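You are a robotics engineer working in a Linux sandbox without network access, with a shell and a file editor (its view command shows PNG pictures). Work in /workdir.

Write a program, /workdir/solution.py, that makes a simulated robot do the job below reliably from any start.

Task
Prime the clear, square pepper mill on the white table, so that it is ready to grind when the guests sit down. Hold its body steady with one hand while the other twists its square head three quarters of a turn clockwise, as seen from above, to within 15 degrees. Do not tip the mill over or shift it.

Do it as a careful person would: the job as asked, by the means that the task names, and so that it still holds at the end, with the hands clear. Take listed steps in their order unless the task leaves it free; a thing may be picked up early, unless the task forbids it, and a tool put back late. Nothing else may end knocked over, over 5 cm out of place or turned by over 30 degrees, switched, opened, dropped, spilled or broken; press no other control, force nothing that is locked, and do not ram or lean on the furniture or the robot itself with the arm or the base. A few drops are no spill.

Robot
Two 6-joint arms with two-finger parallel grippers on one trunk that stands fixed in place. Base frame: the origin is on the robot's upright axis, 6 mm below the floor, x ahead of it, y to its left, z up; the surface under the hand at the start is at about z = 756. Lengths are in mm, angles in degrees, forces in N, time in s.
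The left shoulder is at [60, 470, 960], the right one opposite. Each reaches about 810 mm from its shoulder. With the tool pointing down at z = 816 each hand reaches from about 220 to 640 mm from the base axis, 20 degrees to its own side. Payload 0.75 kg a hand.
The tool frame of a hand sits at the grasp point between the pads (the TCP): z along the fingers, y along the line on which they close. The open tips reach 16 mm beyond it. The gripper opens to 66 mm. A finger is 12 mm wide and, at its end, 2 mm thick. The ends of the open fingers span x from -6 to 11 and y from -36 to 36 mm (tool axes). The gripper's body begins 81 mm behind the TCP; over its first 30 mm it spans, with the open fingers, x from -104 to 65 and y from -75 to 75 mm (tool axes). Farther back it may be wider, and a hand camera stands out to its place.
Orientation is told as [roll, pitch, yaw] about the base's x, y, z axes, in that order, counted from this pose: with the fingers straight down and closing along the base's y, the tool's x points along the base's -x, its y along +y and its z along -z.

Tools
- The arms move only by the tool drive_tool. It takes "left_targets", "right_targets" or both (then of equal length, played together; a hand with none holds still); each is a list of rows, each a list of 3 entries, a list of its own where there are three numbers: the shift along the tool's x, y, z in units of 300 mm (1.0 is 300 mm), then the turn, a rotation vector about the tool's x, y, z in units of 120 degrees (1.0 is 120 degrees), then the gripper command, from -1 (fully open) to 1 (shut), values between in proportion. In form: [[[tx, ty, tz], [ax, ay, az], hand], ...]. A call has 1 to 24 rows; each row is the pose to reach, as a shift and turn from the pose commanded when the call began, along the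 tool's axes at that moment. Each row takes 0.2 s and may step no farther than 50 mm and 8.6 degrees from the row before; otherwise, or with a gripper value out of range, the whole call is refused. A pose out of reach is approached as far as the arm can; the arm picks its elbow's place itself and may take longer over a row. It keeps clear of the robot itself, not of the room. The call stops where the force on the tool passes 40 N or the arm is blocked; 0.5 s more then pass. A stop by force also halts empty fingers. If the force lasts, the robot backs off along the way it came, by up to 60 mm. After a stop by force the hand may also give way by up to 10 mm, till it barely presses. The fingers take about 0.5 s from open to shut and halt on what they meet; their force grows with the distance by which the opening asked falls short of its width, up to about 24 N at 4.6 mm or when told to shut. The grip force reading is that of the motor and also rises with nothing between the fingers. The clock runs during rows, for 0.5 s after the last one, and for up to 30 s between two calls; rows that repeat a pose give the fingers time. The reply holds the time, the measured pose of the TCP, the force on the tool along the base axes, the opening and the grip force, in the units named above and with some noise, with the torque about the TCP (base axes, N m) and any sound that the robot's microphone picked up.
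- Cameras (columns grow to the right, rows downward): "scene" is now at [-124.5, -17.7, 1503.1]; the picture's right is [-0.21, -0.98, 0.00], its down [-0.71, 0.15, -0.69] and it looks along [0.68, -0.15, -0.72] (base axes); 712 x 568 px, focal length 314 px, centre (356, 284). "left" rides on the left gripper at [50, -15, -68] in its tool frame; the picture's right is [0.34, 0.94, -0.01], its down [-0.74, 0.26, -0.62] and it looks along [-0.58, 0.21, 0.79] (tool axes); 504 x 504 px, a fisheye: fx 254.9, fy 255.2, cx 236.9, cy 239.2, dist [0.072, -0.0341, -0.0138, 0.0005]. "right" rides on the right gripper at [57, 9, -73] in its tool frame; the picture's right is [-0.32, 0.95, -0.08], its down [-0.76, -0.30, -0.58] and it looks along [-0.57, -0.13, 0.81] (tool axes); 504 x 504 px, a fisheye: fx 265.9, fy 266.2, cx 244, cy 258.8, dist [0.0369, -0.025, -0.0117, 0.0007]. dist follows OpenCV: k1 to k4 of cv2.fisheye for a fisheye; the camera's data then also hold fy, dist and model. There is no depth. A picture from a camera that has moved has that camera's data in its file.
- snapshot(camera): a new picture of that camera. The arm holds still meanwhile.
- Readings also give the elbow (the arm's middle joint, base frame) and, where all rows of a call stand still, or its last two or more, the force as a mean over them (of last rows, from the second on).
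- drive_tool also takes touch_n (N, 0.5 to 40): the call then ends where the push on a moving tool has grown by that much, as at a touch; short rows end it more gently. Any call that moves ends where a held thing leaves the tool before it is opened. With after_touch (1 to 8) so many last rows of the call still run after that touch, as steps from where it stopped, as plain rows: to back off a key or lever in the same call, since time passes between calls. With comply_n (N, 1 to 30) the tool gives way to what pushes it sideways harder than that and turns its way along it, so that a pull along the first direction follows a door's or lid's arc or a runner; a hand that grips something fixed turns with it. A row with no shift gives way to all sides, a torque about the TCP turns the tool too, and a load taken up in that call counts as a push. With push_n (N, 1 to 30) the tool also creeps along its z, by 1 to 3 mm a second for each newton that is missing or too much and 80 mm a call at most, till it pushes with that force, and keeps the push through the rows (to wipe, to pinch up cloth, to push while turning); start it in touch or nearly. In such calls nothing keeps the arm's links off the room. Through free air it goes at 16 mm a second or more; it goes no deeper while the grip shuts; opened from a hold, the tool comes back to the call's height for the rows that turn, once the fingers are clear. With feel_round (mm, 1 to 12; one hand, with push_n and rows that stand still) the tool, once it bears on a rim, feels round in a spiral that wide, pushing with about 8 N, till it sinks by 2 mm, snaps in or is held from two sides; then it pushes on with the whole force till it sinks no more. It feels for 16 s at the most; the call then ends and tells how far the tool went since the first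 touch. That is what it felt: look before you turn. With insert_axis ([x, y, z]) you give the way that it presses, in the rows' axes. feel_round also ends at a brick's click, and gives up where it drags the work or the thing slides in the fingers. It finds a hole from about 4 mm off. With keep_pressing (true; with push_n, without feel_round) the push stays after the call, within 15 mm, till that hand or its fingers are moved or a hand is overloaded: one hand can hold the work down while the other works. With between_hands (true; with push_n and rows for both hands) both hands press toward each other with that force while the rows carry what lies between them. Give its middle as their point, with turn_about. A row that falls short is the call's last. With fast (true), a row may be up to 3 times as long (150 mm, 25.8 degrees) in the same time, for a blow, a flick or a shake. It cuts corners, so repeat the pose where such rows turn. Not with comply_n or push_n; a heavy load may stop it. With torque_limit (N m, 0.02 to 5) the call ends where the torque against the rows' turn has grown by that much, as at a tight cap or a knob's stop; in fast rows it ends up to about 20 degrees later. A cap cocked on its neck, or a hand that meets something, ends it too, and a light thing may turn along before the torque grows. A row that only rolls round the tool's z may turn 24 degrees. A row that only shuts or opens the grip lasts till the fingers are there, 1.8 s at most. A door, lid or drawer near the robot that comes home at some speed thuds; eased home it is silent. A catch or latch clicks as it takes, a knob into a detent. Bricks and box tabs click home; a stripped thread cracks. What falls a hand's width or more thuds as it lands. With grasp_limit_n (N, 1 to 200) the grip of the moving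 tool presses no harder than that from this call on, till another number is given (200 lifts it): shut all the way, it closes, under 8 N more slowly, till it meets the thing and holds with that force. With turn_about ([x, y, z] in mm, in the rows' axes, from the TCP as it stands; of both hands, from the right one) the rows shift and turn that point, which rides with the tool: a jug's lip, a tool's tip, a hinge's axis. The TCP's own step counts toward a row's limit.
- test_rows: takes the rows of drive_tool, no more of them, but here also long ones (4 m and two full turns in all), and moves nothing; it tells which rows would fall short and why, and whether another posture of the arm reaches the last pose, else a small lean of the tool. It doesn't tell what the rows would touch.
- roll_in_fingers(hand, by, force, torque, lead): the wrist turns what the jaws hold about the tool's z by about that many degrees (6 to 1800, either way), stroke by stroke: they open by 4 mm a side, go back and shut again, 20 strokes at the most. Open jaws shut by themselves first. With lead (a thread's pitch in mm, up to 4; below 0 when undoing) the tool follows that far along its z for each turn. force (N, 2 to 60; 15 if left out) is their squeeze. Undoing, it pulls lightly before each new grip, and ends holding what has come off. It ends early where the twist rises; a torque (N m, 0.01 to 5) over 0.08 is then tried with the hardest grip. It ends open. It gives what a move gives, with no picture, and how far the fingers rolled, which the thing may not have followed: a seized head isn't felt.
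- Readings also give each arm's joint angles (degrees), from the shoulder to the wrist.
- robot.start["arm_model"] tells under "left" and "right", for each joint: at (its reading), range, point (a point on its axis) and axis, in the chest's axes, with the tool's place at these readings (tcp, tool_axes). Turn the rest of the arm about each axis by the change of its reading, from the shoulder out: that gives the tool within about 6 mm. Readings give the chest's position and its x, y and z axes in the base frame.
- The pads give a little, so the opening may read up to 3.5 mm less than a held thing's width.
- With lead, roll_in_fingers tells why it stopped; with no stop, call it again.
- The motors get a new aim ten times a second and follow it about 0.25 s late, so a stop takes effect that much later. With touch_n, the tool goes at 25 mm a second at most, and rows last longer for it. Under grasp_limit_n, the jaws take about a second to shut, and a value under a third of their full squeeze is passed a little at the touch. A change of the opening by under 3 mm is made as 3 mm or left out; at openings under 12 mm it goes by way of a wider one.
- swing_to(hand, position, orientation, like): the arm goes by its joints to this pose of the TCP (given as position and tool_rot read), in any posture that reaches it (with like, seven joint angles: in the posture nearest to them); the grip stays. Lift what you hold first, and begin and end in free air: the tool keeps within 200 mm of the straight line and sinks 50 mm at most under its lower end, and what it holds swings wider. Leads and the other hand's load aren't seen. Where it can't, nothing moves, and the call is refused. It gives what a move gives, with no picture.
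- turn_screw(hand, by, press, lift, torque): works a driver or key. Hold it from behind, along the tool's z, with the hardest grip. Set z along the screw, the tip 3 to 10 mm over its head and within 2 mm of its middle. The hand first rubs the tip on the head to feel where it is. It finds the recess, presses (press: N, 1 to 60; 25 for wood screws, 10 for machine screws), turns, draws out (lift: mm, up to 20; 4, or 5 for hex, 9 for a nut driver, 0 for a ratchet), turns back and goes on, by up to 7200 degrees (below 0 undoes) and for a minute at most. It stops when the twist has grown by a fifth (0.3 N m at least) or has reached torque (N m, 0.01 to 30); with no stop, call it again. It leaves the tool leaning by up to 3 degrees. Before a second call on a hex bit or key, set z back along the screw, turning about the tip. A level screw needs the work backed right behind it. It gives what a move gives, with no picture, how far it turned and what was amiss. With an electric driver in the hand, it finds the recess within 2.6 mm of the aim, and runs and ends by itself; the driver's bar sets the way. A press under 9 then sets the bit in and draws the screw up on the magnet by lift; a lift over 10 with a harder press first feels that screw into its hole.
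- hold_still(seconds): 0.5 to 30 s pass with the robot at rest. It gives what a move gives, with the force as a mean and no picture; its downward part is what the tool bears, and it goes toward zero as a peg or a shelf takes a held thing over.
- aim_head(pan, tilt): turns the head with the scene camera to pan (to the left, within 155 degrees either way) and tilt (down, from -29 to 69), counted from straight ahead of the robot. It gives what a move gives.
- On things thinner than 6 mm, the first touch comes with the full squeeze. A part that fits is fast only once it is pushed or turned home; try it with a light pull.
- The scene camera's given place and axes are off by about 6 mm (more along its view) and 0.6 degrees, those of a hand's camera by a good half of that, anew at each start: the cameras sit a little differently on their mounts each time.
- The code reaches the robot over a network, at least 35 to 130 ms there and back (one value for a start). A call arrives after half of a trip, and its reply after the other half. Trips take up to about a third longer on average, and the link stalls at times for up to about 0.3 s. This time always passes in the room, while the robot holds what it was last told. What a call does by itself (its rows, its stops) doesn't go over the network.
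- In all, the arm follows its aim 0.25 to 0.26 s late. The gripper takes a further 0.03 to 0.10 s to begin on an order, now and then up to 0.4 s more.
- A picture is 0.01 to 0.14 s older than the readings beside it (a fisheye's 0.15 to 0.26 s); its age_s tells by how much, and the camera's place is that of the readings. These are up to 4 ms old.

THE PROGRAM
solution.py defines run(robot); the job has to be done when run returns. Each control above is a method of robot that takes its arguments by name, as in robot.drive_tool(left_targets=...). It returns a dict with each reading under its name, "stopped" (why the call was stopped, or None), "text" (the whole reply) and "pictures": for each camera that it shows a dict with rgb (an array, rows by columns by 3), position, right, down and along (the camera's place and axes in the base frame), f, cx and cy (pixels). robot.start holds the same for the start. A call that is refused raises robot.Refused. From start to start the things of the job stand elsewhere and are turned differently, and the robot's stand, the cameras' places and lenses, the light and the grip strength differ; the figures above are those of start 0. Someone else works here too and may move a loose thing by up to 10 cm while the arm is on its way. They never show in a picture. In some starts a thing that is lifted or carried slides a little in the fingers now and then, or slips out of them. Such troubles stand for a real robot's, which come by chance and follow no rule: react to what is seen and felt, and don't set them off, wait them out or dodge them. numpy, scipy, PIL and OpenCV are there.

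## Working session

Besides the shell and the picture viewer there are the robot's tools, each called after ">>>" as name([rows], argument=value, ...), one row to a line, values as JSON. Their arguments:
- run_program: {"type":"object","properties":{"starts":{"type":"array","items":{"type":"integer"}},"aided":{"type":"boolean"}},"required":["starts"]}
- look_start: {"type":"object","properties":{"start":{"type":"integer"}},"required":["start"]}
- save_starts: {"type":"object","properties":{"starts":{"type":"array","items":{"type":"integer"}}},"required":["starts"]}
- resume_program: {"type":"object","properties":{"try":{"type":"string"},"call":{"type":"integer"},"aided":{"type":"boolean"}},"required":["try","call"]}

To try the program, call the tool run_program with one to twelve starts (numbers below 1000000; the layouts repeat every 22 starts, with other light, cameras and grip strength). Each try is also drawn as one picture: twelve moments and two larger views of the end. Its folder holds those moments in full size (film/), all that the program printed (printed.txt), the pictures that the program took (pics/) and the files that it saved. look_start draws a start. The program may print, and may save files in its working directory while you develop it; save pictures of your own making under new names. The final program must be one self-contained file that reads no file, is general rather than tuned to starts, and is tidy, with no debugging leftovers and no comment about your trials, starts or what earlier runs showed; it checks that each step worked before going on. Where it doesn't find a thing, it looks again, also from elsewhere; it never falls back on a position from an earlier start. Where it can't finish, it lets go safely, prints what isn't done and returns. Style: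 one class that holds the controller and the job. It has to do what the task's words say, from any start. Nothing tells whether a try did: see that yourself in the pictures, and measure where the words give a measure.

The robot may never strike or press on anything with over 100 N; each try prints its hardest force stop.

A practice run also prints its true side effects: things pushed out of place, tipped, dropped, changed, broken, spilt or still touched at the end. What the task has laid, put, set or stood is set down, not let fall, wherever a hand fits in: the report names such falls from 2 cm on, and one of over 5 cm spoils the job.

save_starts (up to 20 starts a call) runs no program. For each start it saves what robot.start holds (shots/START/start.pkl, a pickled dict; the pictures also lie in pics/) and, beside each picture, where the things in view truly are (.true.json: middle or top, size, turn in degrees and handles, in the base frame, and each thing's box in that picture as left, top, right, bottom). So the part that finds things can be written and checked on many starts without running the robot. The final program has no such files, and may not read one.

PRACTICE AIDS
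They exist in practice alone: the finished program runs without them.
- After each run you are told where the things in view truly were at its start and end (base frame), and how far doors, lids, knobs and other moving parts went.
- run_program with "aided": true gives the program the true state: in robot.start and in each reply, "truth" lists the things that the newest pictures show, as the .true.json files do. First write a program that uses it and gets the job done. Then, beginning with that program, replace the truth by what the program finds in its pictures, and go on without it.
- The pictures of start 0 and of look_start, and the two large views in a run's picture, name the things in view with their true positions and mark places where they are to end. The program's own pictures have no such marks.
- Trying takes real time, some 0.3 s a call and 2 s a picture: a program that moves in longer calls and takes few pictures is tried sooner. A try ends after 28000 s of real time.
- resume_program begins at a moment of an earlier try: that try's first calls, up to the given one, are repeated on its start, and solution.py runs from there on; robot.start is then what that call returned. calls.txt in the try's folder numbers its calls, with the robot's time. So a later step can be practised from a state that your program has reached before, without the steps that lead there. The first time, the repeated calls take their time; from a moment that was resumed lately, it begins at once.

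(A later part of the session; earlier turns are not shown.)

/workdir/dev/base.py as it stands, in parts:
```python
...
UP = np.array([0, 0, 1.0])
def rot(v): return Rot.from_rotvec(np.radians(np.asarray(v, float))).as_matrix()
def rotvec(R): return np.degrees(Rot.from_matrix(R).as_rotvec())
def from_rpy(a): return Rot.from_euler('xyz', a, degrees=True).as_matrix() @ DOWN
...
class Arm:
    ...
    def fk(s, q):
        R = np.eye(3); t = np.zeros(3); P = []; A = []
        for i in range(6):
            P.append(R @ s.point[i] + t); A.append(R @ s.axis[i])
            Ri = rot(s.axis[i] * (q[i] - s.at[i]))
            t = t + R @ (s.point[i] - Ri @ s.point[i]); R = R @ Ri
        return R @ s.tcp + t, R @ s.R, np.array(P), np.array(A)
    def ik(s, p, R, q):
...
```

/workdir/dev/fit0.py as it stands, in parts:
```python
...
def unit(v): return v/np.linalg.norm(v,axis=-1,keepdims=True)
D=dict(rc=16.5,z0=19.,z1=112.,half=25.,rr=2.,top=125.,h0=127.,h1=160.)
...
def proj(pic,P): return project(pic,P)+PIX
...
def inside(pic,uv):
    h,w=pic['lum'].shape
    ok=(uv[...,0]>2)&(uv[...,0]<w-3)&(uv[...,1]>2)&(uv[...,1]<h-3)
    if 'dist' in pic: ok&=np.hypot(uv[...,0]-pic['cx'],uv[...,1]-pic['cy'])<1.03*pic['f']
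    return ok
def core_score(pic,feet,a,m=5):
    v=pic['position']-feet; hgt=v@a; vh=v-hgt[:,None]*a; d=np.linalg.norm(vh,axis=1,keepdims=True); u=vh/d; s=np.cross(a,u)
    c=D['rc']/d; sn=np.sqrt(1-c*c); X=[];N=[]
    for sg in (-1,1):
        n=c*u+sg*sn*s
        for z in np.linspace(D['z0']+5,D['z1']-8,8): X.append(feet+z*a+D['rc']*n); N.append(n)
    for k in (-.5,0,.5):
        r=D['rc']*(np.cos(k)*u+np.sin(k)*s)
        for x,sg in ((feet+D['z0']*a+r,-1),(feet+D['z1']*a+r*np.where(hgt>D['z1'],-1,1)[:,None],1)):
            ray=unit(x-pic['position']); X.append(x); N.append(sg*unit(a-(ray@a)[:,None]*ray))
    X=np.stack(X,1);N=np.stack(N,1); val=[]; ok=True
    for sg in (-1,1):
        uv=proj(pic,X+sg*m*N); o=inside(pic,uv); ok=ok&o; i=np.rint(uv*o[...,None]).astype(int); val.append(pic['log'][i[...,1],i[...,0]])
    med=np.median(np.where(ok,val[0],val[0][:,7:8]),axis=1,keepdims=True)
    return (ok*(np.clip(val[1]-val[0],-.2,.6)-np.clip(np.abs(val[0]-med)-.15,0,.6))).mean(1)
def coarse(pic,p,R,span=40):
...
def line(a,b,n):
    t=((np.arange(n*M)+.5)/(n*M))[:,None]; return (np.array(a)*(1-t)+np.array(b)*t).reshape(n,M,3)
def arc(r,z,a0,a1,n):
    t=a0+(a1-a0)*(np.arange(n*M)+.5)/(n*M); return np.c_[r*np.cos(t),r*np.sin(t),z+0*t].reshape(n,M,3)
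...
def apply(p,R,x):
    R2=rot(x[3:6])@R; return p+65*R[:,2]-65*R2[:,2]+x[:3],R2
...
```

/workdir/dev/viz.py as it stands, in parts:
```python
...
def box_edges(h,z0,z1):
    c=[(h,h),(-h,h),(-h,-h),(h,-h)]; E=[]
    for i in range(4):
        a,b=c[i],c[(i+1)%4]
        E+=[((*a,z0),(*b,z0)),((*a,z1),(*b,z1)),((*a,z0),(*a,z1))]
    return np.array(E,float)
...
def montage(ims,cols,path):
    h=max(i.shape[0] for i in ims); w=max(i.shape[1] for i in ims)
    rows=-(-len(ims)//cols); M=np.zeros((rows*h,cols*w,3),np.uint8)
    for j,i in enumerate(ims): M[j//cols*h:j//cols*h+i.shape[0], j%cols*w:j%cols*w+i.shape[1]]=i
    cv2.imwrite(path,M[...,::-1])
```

View /tmp/m0.png

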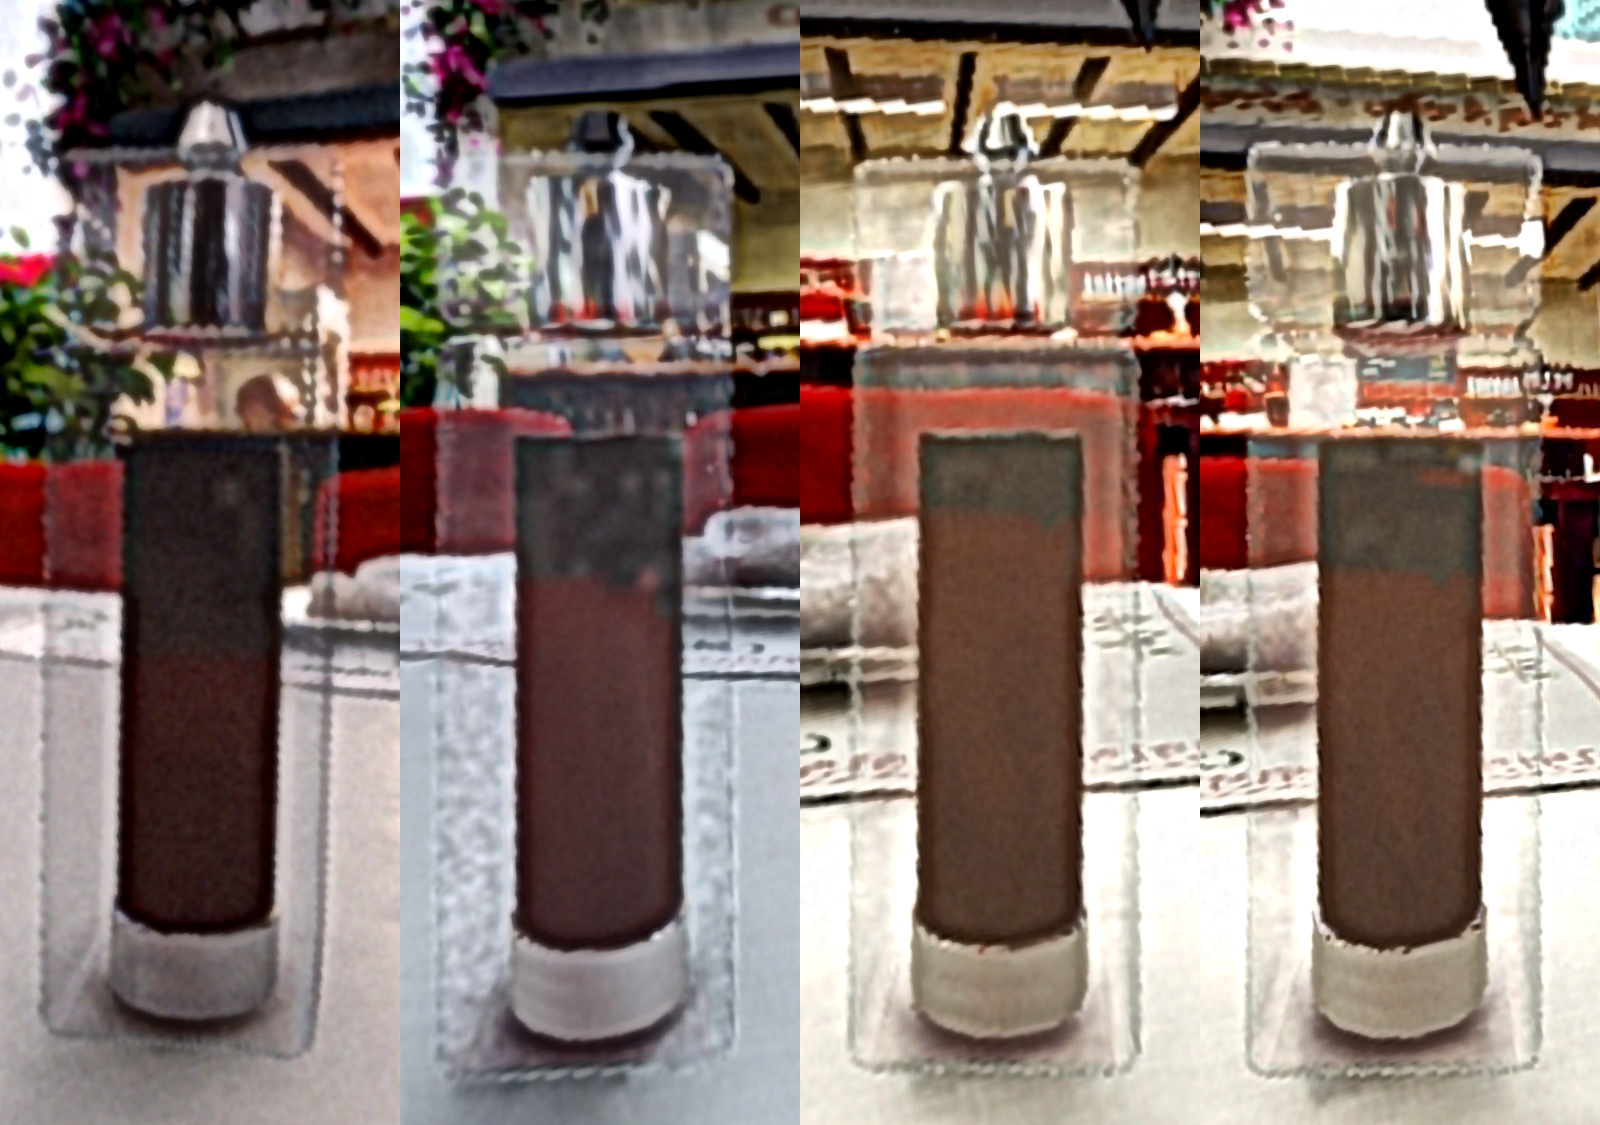

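```bash
cd /workdir; cat > dev/fit1.py <<'EOF'
from fit0 import *
import fit0
D.update(rc=16.,z0=18.,z1=108.,rr=3.,h0=127.,h1=158.)
def core_score(pic,feet,a,m=5):
    v=pic['position']-feet; hgt=v@a; vh=v-hgt[:,None]*a; d=np.linalg.norm(vh,axis=1,keepdims=True); u=vh/d; s=np.cross(a,u)
    c=D['rc']/d; sn=np.sqrt(1-c*c); I=[];O=[]
    slope=np.clip((hgt[:,None]-D['top'])/(d-25),0,2)
    zt=np.minimum(D['z1'],D['top']-27*slope)
    for sg in (-1,1):
        n=c*u+sg*sn*s
        for k in np.linspace(.06,.94,8):
            x=feet+(D['z0']+k*(zt-D['z0']))*a+D['rc']*n; I.append(x-m*n); O.append(x+m*n)
    def up(x):
        ray=unit(x-pic['position']); return unit(a-(ray@a)[:,None]*ray)
    for k in (-.5,0,.5):
        r=D['rc']*(np.cos(k)*u+np.sin(k)*s)
        x=feet+D['z0']*a+r; I.append(x+m*up(x)); O.append(x-m*up(x))
        x=feet+D['z1']*a+r*np.where(hgt>D['z1'],-1,1)[:,None]; O.append(x+m*up(x))
        x=x-a*np.maximum(0,D['z1']-(D['top']-(D['rc']+32)*slope)); I.append(x-m*up(x))
    val=[]; ok=True
    for X in (I,O):
        uv=proj(pic,np.stack(X,1)); o=inside(pic,uv); ok=ok&o; i=np.rint(uv*o[...,None]).astype(int); val.append(pic['log'][i[...,1],i[...,0]])
    med=np.median(np.where(ok,val[0],val[0][:,7:8]),axis=1,keepdims=True)
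    sc=np.clip(val[1]-val[0],-.2,.6)-np.clip(np.abs(val[0]-med)-.15,0,.6)
    return np.where(ok,sc,.2).mean(1)
fit0.core_score=core_score
def edges(cam,D=D):
    r=D['rc']; az=np.arctan2(cam[1],cam[0]); d=np.hypot(*cam[:2]); b=np.arccos(r/d)
    P=lambda t,z:(r*np.cos(t),r*np.sin(t),z)
    E=[('side',line(P(az+b,D['z0']+4),P(az+b,D['z1']-4),8)),('side',line(P(az-b,D['z1']-4),P(az-b,D['z0']+4),8)),('cbot',arc(r,D['z0'],az-.7*b,az+.7*b,3))]
    E.append(('ctop' if (cam[2]-D['z1'])/(d+r)<.3 else 'ctop2',arc(r,D['z1'],az+np.pi-1.2,az+np.pi+1.2,3) if cam[2]>D['z1'] else arc(r,D['z1'],az+.7*b,az-.7*b,3)))
    E.append(('ring',arc(17,2,az-.7*b,az+.7*b,2)))
    h,r=D['half'],D['rr']; k=h-r
    nrm=np.array([[1,0,0],[0,1,0],[-1,0,0],[0,-1,0.]]); seen=nrm@cam>h
    def edge(kind,a,b,out,n,rim):
        w=unit(np.cross(b-a,a-cam))
        if w@out<0: w=-w
        else: a,b=b,a
        if not rim: w=unit(out)
        E.append((kind+('r' if rim else 'i'),line(a+r*w,b+r*w,n)))
    for part,z0,z1,n in (('B',0,D['top'],7),('H',D['h0'],D['h1'],2)):
        for i in range(4):
            j=(i+1)%4; c=k*(nrm[i]+nrm[j]); e=(k-2)*nrm[j]; m=k*nrm[i]
            if seen[i]!=seen[j]: edge(part+'v',c+(z0+4)*UP,c+(z1-4)*UP,c,n,True)
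            if seen[i] or cam[2]>z1: edge(part+'t',m-e+(z1-r)*UP,m+e+(z1-r)*UP,nrm[i]+UP,3,seen[i]!=(cam[2]>z1))
            if seen[i] and part=='B': edge(part+'b',m-e+(z0+r)*UP,m+e+(z0+r)*UP,nrm[i]-UP,3,True)
    return np.concatenate([s for _,s in E]),np.concatenate([[k]*len(s) for k,s in E])
CORE=['side','cbot','ctop']
def peaks(pic,S,signed,W=8):
    uv=proj(pic,S); t=uv[:,-1]-uv[:,0]; ln=np.linalg.norm(t,axis=1); t=unit(t); n=np.c_[-t[:,1],t[:,0]]
    s=np.arange(-W-2,W+2.01,.25); q=uv[:,:,None]+s[:,None]*n[:,None,None]
    v=map_coordinates(pic['lum'],[q[...,1],q[...,0]],order=1,mode='nearest').mean(1)
    g=gaussian_filter1d(v,2,axis=1,order=1,mode='nearest')*4
    g2=np.gradient(g,.25,axis=1)
    e=np.where(signed[:,None],g,gaussian_filter1d(np.hypot(g,1.1*g2),2,axis=1))[:,8:-8]; s=s[8:-8]
    pk=(e>np.roll(e,1,1))&(e>=np.roll(e,-1,1)); pk[:,[0,-1]]=False
    ws=np.clip((e/(v.max(1,keepdims=True)+20)-.015)/.08,0,1)
    wu=np.clip((e/(np.quantile(e,.4,axis=1,keepdims=True)+.15)-1.2)/2,0,1)*.6
    w=np.where(signed[:,None],ws,wu)*pk*(inside(pic,uv).all(1)*np.clip(ln/8,0,1))[:,None]
    i=np.argsort(-w,1)[:,:4]
    return uv[:,M//2],n,s[i],np.take_along_axis(w,i,1)
def lin(pic,p,R,core_only=False):
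    S,K=edges(R.T@(pic['position']-p))
    if core_only: m=np.isin(K,CORE); S,K=S[m],K[m]
    signed=np.isin(K,CORE+['ctop2'])
    uv,n,s,w=peaks(pic,S@R.T+p,signed); X=S[:,M//2]
    J=[]
    for e in np.eye(6):
        p2,R2=apply(p,R,e*.01); J.append(((proj(pic,X@R2.T+p2)-uv)*n).sum(1)/.01)
    mm=pic['f']/np.linalg.norm(X@R.T+p-pic['position'],axis=1)
    sig=np.where(signed,np.hypot(.3,.15*mm),np.hypot(.5,np.where(np.char.endswith(K,'i'),1.,.35)*mm))
    return np.array(J).T,s,w,sig,K,mm
def offset(p,R,prior): return np.r_[p+65*R[:,2]-prior[0]-65*prior[1][:,2],rotvec(R@prior[1].T)]
def solve(J,s,w,sig,e0,P,x,widen):
    for k in widen:
        sg=sig*k; r=s-(J@x)[:,None]; l=w*np.exp(-.5*(r/(1.6*sg[:,None]))**2)
        a=l/(l.sum(1,keepdims=True)+.15); ww=a.sum(1)/sg**2
        H=J.T@(J*ww[:,None]); x=x+np.linalg.solve(H+P,J.T@((a*r).sum(1)/sg**2)-P@(e0+x))
    return x,H
def score(J,s,w,sig,e0,P,X):
    r=s-(X@J.T)[...,None]
    return (w*np.exp(-.5*(r/(1.6*sig[:,None]))**2)).max(-1).sum(-1)-.15*np.einsum('ni,ij,nj->n',X+e0,P,X+e0)
def fit(pic,p0,R0,yaws,sig0=(20,20,20,4,4,8.)):
    rng=np.random.default_rng(0)
    P=np.diag(1/np.array(sig0)**2)
    sc,p,R=coarse(pic,p0,R0)
    for widen in ((8,6,4,3),(4,3,2,1.5)):
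        J,s,w,sig,K,mm=lin(pic,p,R,True); x,H=solve(J,s,w,sig,offset(p,R,(p0,R0)),P,np.zeros(6),widen); p,R=apply(p,R,x)
    Lc=np.linalg.cholesky(np.linalg.inv(H/2+P+np.diag([0,0,0,0,0,1/9]))); out=[]
    for a in yaws:
        Z=rot([0,0,a]); J,s,w,sig,K,mm=lin(pic,p,R@Z); e0=offset(p,R,(p0,R0))
        X=rng.normal(size=(400,6))@Lc.T; X=X[np.argsort(-score(J,s,w,sig*1.3,e0,P,X))[:4]]
        X=np.array([solve(J,s,w,sig,e0,P,x,(1.3,1,1,1))[0] for x in X]); v=score(J,s,w,sig,e0,P,X)
        out.append((v.max(),*apply(p,R@Z,X[v.argmax()])))
    v,p,R=max(out,key=lambda o:o[0])
    J,s,w,sig,K,mm=lin(pic,p,R); e0=offset(p,R,(p0,R0)); e0[5]=0
    x,H=solve(J,s,w,sig,e0,P,np.zeros(6),(1,1,1)); p,R=apply(p,R,x)
    r=s-(J@x)[:,None]; l=w*np.exp(-.5*(r/(3*sig[:,None]))**2); i=l.argmax(1); ar=np.arange(len(i))
    return dict(p=p,R=R,H=H,sc=sc,v=v,curve=[(o[0],rotvec(o[2]@R0.T)[2]) for o in out],K=K,res=r[ar,i]/mm,l=l[ar,i])
EOF
cat > /tmp/t.py <<'EOF'
import sys; sys.path.insert(0,'/workdir/dev')
from fit1 import *
np.set_printoptions(suppress=True,precision=1,linewidth=200,formatter={'float':lambda x:'%5.1f'%x})
F=pickle.load(open('/tmp/F.pkl','rb'))
for f in F:
    f.update(fit(f['pic'],f['p0'],f['R0'],np.arange(-42,45,6.)))
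    o=offset(f['p'],f['R'],(f['p0'],f['R0'])); c=np.array(f['curve']); far=np.abs((c[:,1]-o[5]+45)%90-45)>10
    if not f['e']['tag'].startswith('arc'): print(f['st'],f['e']['cam'][0],'%8s'%f['e']['tag'],o,'%.2f %.1f margin %.1f'%(f['sc'],f['v'],f['v']-c[far,0].max()))
pickle.dump(F,open('/tmp/F1.pkl','wb'))
K=np.concatenate([f['K'] for f in F]); r=np.concatenate([f['res'] for f in F]); l=np.concatenate([f['l'] for f in F])
for k in np.unique(K):
    m=K==k; mu=np.average(r[m],weights=l[m]); print(k,m.sum(),'%.2f mean %.2f sd %.2f'%(l[m].mean(),mu,np.sqrt(np.average((r[m]-mu)**2,weights=l[m]))))
EOF
time python3 /tmp/t.py
```

```text
0 l      top [ -9.4 -10.8  -2.4  -1.8   2.7  -2.2] 0.53 29.5 margin 6.0
0 r      top [ -2.9  -6.1  -5.9  -1.8   0.4  -0.5] 0.46 29.3 margin 6.1
0 l  side130 [ 18.5   2.3  21.4  -1.1  -1.5   2.0] 0.52 25.6 margin 5.0
0 l   side90 [ 17.0   5.3  19.0  -2.4  -1.6   2.4] 0.53 27.4 margin 4.4
0 l   side55 [ 15.3   6.4  17.0  -2.7  -1.5   2.8] 0.50 28.5 margin 8.3
0 r     tw40 [ -8.6  -3.4  -2.5   0.0   0.7   1.8] 0.59 37.1 margin 12.1
0 r     tw40 [ -7.3  -4.2  -2.5  -0.4   0.6   2.6] 0.59 38.9 margin 11.3
0 r      tw0 [ -3.2  -6.3  -7.5  -2.7   1.0  -0.5] 0.49 36.1 margin 7.9
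0 r      tw0 [ -3.1  -4.8  -6.5  -2.3   1.2  -0.7] 0.49 34.9 margin 7.4
0 r    tw-40 [  4.0  -8.3   0.5  -1.6  -0.1  -0.7] 0.55 33.5 margin 5.4
0 r    tw-40 [  3.0  -6.8   1.0  -1.7  -0.3  -0.7] 0.56 37.1 margin 7.4
7 l      top [  3.5  -2.5  -2.6  -0.9   2.2   1.6] 0.53 23.1 margin 5.2
7 r      top [ 14.1  -7.5 -19.1  -5.3  -3.1  -4.1] 0.52 15.8 margin 0.5
7 l  side130 [  2.5   6.2  -2.3  -0.3   3.7   1.2] 0.49 30.5 margin 5.0
7 l   side90 [  2.5   6.4  -2.1  -0.7   3.3   2.8] 0.51 29.1 margin 5.7
7 l   side55 [  2.1   6.7  -2.1  -1.3   3.0  -0.5] 0.49 30.4 margin 5.3
7 r     tw40 [ -4.6   7.6 -51.5  -5.7  -1.3  31.5] 0.54 19.3 margin 0.0
7 r     tw40 [ -4.5   8.2 -46.2  -4.5  -1.6  25.5] 0.53 22.2 margin 0.3
7 r      tw0 [ -3.2   4.2 -14.7  -4.6  -3.7   2.9] 0.56 27.1 margin 3.3
7 r      tw0 [ -2.3   4.5 -13.3  -4.7  -3.6   3.2] 0.54 29.6 margin 4.7
7 r    tw-40 [ 14.1   4.0   7.9  -4.3  -4.9   4.2] 0.57 26.0 margin 3.8
7 r    tw-40 [ 11.7   5.0   4.8  -4.5  -4.2   4.6] 0.56 30.9 margin 5.7
6 l      top [  2.6 -16.8   3.5  -4.0   2.0   2.7] 0.55 27.7 margin 7.5
6 r      top [  0.9  -0.0 -10.6   1.0   0.8   3.8] 0.49 28.0 margin 7.3
6 l  side130 [ 21.3   6.3  11.5  -2.0   1.7   6.5] 0.49 23.4 margin 3.6
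6 l   side90 [ 18.3   8.3  11.6  -1.4   2.1   6.5] 0.52 27.7 margin 2.2
6 l   side55 [ 15.9   8.3  11.0  -1.3   2.3   4.4] 0.51 28.9 margin 5.0
6 r     tw40 [  4.1   5.7   6.6   2.3   0.5   2.0] 0.58 39.6 margin 11.3
6 r     tw40 [  5.3   3.7   5.3   1.9   0.5   1.5] 0.57 39.2 margin 9.3
6 r      tw0 [  9.8  -9.2  -5.2  -0.0   0.1   0.1] 0.51 36.8 margin 7.3
6 r      tw0 [ 10.3  -9.3  -4.5  -0.2   0.5  -0.1] 0.55 34.7 margin 6.4
6 r    tw-40 [  8.8 -20.0  -7.5  -1.4   1.2  -0.2] 0.57 33.3 margin 7.5
6 r    tw-40 [  9.5 -18.5  -6.2  -1.3   1.4   0.6] 0.58 37.2 margin 8.1
13 l      top [  6.0  -5.5  -5.9   1.2  -1.8  -1.6] 0.55 27.2 margin 7.8
13 r      top [  2.6   6.6  -5.4   0.9  -0.8   1.1] 0.55 29.0 margin 6.9
13 l  side130 [-11.9  -4.5  -7.5   2.4  -1.1  -2.4] 0.49 32.3 margin 3.7
13 l   side90 [-10.8  -4.4  -6.6   1.7  -1.2  -1.9] 0.51 30.0 margin 3.3
13 l   side55 [ -9.9  -4.7  -6.2   1.6  -1.1  -2.2] 0.50 31.4 margin 2.8
13 r     tw40 [ -2.1   8.6  -2.5   1.2  -0.1   0.8] 0.59 32.6 margin 5.8
13 r     tw40 [ -1.6   7.8  -3.5   1.2  -0.2   0.6] 0.56 31.9 margin 6.2
13 r      tw0 [  4.1   5.8  -2.6   0.4  -1.8   0.4] 0.55 36.2 margin 9.4
13 r      tw0 [  2.5   7.3  -3.6   0.5  -0.6   0.3] 0.53 34.5 margin 9.2
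13 r    tw-40 [  2.1   6.7  -3.6   0.4  -0.5  -0.0] 0.54 34.5 margin 8.9
13 r    tw-40 [  2.1   6.0  -4.3   0.3  -0.4  -0.2] 0.52 29.4 margin 6.1
Bbr 321 0.20 mean -0.39 sd 1.00
Bti 267 0.35 mean -0.17 sd 1.53
Btr 363 0.24 mean 0.36 sd 0.79
Bvr 840 0.46 mean 0.11 sd 0.44
Hti 267 0.30 mean 0.21 sd 1.80
Htr 363 0.36 mean -0.01 sd 0.61
Hvr 240 0.46 mean 0.06 sd 0.39
cbot 180 0.78 mean 0.06 sd 0.40
ctop 36 0.81 mean 0.08 sd 0.12
ctop2 144 0.66 mean -0.14 sd 0.27
ring 120 0.19 mean 0.51 sd 1.10
side 960 0.88 mean -0.09 sd 0.14
real	0m20.361s
user	0m17.858s
sys	0m2.684s
```

```bash
cd /workdir; cat > /tmp/t2.py <<'EOF'
import sys; sys.path.insert(0,'/workdir/dev')
from fit1 import *
from scipy.optimize import least_squares
np.set_printoptions(suppress=True,precision=1,linewidth=200,formatter={'float':lambda x:'%5.1f'%x})
F=pickle.load(open('/tmp/F1.pkl','rb'))
def grav(a,q):
    p,R,P,A=a.fk(q)
    pts=[((P[1]+P[2])/2,.8,1),((P[2]+P[4])/2,.75,2),(p-110*R[:,2]-10*R[:,0],.9,5)]
    return np.array([sum(m*9.81e-3*np.cross(x-P[j],-UP)@A[j] for x,m,l in pts if j<=l) for j in range(6)])
for st in (0,7,6,13):
  for h in ('right',):
    V=[f for f in F if f['st']==st and f['e']['cam']==h and abs(offset(f['p'],f['R'],(f['p0'],f['R0']))[5])<15]
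    a=Arm(V[0]['model'][h],np.array([0,0,960.]))
    for f in V:
        n=f['e']['now']; f['tp']=np.array(n[h+'_position']); f['tR']=from_rpy(n[h+'_tool_rot']); f['q']=a.ik(f['tp'],f['tR'],np.delete(n[h+'_joint angles'],2)); f['g']=grav(a,f['q'])
        C=np.linalg.inv(f['H']+1e-4*np.eye(6))*2+np.diag([.3,.3,.3,.1,.1,.3])**2; f['W']=np.linalg.cholesky(np.linalg.inv(C)).T
    def err(x,f):
        p,R=a.fk(f['q']+x[:6]+x[12:18]*f['g']/[1,6,3.5,.6,.7,.09]+x[18:24]*np.tanh(f['g']/[1,.3,.3,.1,.1,.03]))[:2]; p=p+R@x[6:9]; R=R@rot(x[9:12])
        T=f['tR']@R.T
        return offset(f['p'],f['R'],(f['tp']+T@(f['p0']-p),T@f['R0']))
    for name,sg in (('offs',[3]*6+[3]*3+[.4]*3+[.001]*12),('sag',[3]*6+[3]*3+[.4]*3+[1]*6+[.001]*6),('sag+bl',[3]*6+[3]*3+[.4]*3+[1]*6+[.5]*6),('all',[3]*6+[4]*3+[3]*3+[1]*6+[.5]*6)):
        s=least_squares(lambda x:np.r_[np.concatenate([f['W']@err(x,f) for f in V]),x/sg],np.zeros(24),loss='soft_l1',f_scale=2)
        E=np.array([err(s.x,f) for f in V])
        print(st,h,'%7s'%name,len(V),'cost %.0f'%(2*s.cost),'rms',np.sqrt((E**2).mean(0))); print('      ',s.x[:6],s.x[6:12],s.x[13:18],s.x[19:])
EOF
time python3 /tmp/t2.py
```

```text
0 right    offs 11 cost 86 rms [  0.5   0.8   0.7   0.4   0.2   0.8]
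       [  0.2  -1.1   1.4   0.5  -2.2   0.4] [  0.6  -2.5   3.7   0.1   0.0   0.0] [  0.0  -0.0   0.0  -0.0   0.0] [ -0.0   0.0   0.0  -0.0   0.0]
0 right     sag 11 cost 58 rms [  0.4   0.5   0.3   0.4   0.2   0.8]
       [  0.2  -1.3   0.2   0.5  -1.5   0.4] [  2.9  -2.6   3.5   0.0   0.1   0.0] [  0.4   0.3   0.0  -0.3   0.0] [ -0.0   0.0  -0.0   0.0   0.0]
0 right  sag+bl 11 cost 57 rms [  0.4   0.5   0.3   0.4   0.2   0.8]
       [  0.2  -1.3   0.2   0.5  -1.6   0.4] [  3.0  -2.6   3.4   0.1   0.1   0.0] [  0.4   0.3   0.6  -0.3   0.0] [ -0.0   0.0  -0.5   0.1   0.0]
0 right     all 11 cost 55 rms [  0.4   0.5   0.3   0.4   0.2   0.8]
       [  0.2  -1.4   0.2   0.5  -1.6   0.2] [  3.2  -2.6   3.6   0.1   0.2   0.2] [  0.4   0.3   0.5  -0.3   0.0] [ -0.0   0.0  -0.5   0.1   0.0]
7 right    offs 8 cost 56 rms [  1.1   0.9   1.6   0.2   0.2   2.7]
       [ -1.7  -0.6  -0.6   5.8   0.1   0.7] [  3.5  -3.0  -5.2   0.1   0.2   0.0] [  0.0   0.0   0.0  -0.0  -0.0] [ -0.0  -0.0   0.0  -0.0  -0.0]
7 right     sag 8 cost 43 rms [  1.0   0.7   1.3   0.2   0.3   2.5]
       [ -1.7  -1.8  -1.2   5.6   0.3   0.6] [  3.3  -2.5  -4.3  -0.3   0.2   0.0] [  0.8   0.6   0.5   0.1  -0.0] [ -0.0  -0.0   0.0   0.0  -0.0]
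7 right  sag+bl 8 cost 43 rms [  1.0   0.7   1.3   0.2   0.3   2.5]
       [ -1.7  -1.7  -1.2   5.6   0.2   0.6] [  3.2  -2.5  -4.4  -0.3   0.2   0.0] [  0.8   0.6   0.4   0.1  -0.0] [ -0.0  -0.0   0.1   0.2  -0.0]
7 right     all 8 cost 40 rms [  0.9   0.7   1.3   0.2   0.3   2.5]
       [ -1.8  -1.5  -1.3   5.4   0.4   0.3] [  3.3  -2.2  -5.4  -0.5   0.2   0.3] [  0.7   0.5   0.4  -0.1  -0.0] [ -0.0  -0.0   0.1   0.1  -0.0]
6 right    offs 11 cost 78 rms [  0.9   0.8   1.6   0.2   0.4   1.1]
       [  1.2  -0.0   0.2  -2.1  -1.4   2.4] [  1.8   3.4  -3.9   0.4   0.7   0.0] [  0.0  -0.0   0.0  -0.0  -0.0] [ -0.0   0.0   0.0  -0.0  -0.0]
6 right     sag 11 cost 64 rms [  0.7   0.6   1.1   0.2   0.4   1.2]
       [  1.2  -0.8  -0.8  -2.1  -0.9   2.3] [  3.1   3.4  -3.7   0.4   0.8   0.0] [  0.7   0.2   0.3   0.2   0.1] [ -0.0  -0.0  -0.0   0.0   0.0]
6 right  sag+bl 11 cost 63 rms [  0.7   0.6   1.1   0.2   0.4   1.2]
       [  1.2  -0.7  -0.7  -2.1  -1.2   2.3] [  2.8   3.4  -3.9   0.4   0.7   0.0] [  0.7   0.2   0.5   0.1   0.1] [ -0.0  -0.0  -0.2   0.4   0.1]
6 right     all 11 cost 58 rms [  0.7   0.5   1.0   0.2   0.4   1.1]
       [  1.2  -0.8  -0.6  -2.1  -1.0   1.2] [  3.2   3.6  -3.8   0.4   0.8   1.2] [  0.8   0.0   0.4   0.1   0.1] [ -0.0  -0.0  -0.2   0.2   0.0]
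13 right    offs 11 cost 139 rms [  1.4   0.7   0.9   0.4   0.9   0.4]
       [ -0.3  -0.3   0.4   0.0  -0.2   0.1] [ -0.3   0.2  -4.9  -0.2   0.9   0.0] [ -0.0   0.0  -0.0   0.0   0.0] [ -0.0   0.0  -0.0   0.0   0.0]
13 right     sag 11 cost 103 rms [  0.7   0.7   0.9   0.5   0.8   0.4]
       [ -0.6  -1.4  -0.2  -0.3  -0.6   0.1] [ -1.2   2.9  -2.5  -0.7   0.9   0.0] [  0.6   0.9  -0.5   0.7   0.3] [ -0.0  -0.0  -0.0   0.0   0.0]
13 right  sag+bl 11 cost 93 rms [  0.6   0.6   0.7   0.5   0.7   0.4]
       [ -0.5  -1.2  -0.1  -0.2  -0.5   0.0] [  0.1   2.5  -2.8  -0.6   1.0   0.0] [  0.6   0.6   1.1   0.5   0.3] [ -0.0  -0.0  -1.4  -0.1   0.2]
13 right     all 11 cost 83 rms [  0.5   0.6   0.6   0.6   0.7   0.4]
       [ -0.5  -1.5   0.1  -0.3  -0.5   0.0] [  2.4   2.5  -1.6  -0.8   1.5   0.0] [  0.6   0.4   0.7   0.8   0.2] [ -0.0   0.0  -1.4  -0.3   0.2]
real	0m10.675s
user	0m10.556s
sys	0m0.228s
```

```bash
cd /workdir; cat > /tmp/t.py <<'EOF'
import sys; sys.path.insert(0,'/workdir/dev')
from fit1 import *
F=pickle.load(open('/tmp/F1.pkl','rb'))
def bx(x0,x1,y0,y1,z0,z1): return box_edges(1,z0,z1)*[(x1-x0)/2,(y1-y0)/2,1]+[(x0+x1)/2,(y0+y1)/2,0]
B=[(bx(-18,18,-62,62,-103,-81),(0,255,0)),(bx(-21,21,-21,21,-23,0)@rot([0,25,0]).T+[-82.5,0,-104.6],(255,255,0)),(bx(-25,25,-25,25,-215,-103),(0,255,255))]
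for s in(-1,1): B.append((np.array([[[x,33*s,-72],[2,33*s,16]] for x in(-15,18)]+[[[x,68*s,-55],[2,35*s,16]] for x in(-15,18)],float),(255,0,255)))
ims=[]
def toolinmill(f):
    n=f['e']['now'];h=f['e']['cam']; return f['R'].T@(np.array(n[h+'_position'])-f['p']), f['R'].T@from_rpy(n[h+'_tool_rot'])
def ov(pic,p,R,c,S=700,span=330):
    s=S/span; sg=-1 if 'dist' in pic else 1
    A=np.array([[sg*s,0,S/2-sg*s*c[0]],[0,sg*s,S/2-sg*s*c[1]]])
    im=cv2.warpAffine((255*(pic['rgb']/255.)**.5).astype(np.uint8),A,(S,S),flags=cv2.INTER_CUBIC)
    for E,col in B:
        for a,b in E:
            uv=proj(pic,np.linspace(a,b,8)@R.T+p); cv2.polylines(im,[np.int32(np.c_[uv,np.ones(8)]@A.T)],False,col,1,cv2.LINE_AA)
    return im
for st in (0,13):
    l=[f for f in F if f['st']==st and f['e']['tag']=='side55'][0]; tp,tR=toolinmill(l)
    L=pickle.load(open('/workdir/runs/004_start%d/log.pkl'%st,'rb'))
    sc=[e for e in L if e['cam']=='scene']
    pic=sc[0]['reply']['pictures']['scene']; p,R=l['p0']+l['R0']@tp,l['R0']@tR
    ims.append(ov(pic,p,R,proj(pic,p-110*R[:,2]),span=130))
    r=[f for f in F if f['st']==st and f['e']['tag']=='tw40'][0]
    p,R=r['p']+r['R']@tp,r['R']@tR
    ims.append(ov(r['pic'],p,R,proj(r['pic'],p-60*R[:,2]),span=180))
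    r=[f for f in F if f['st']==st and f['e']['tag']=='tw-40'][0]
    p,R=r['p']+r['R']@tp,r['R']@tR
    ims.append(ov(r['pic'],p,R,proj(r['pic'],p-60*R[:,2]),span=240))
montage(ims,3,'/tmp/m0.png')
ims=[]
for f in F:
    if f['e']['tag']=='top':
        n=f['e']['now'];h=f['e']['cam']; p,R=np.array(n[h+'_position']),from_rpy(n[h+'_tool_rot']); pic=f['pic']
        c=proj(pic,p+R@[5,0,5]); s=2.1
        A=np.array([[-s,0,265+s*c[0]],[0,-s,170+s*c[1]]]); im=cv2.warpAffine((255*(pic['rgb']/255.)**.6).astype(np.uint8),A,(530,320),flags=cv2.INTER_CUBIC)
        for y in(-33,33):
            for x,col in((-4,(255,0,0)),(8,(0,255,0))): cv2.circle(im,tuple(np.int32(A@np.r_[proj(pic,p+R@[x,y,16]),1])),2,col,-1)
        ims.append(im)
montage(ims,4,'/tmp/m1.png')
EOF
python3 /tmp/t.py
```

```text
(no output)
```

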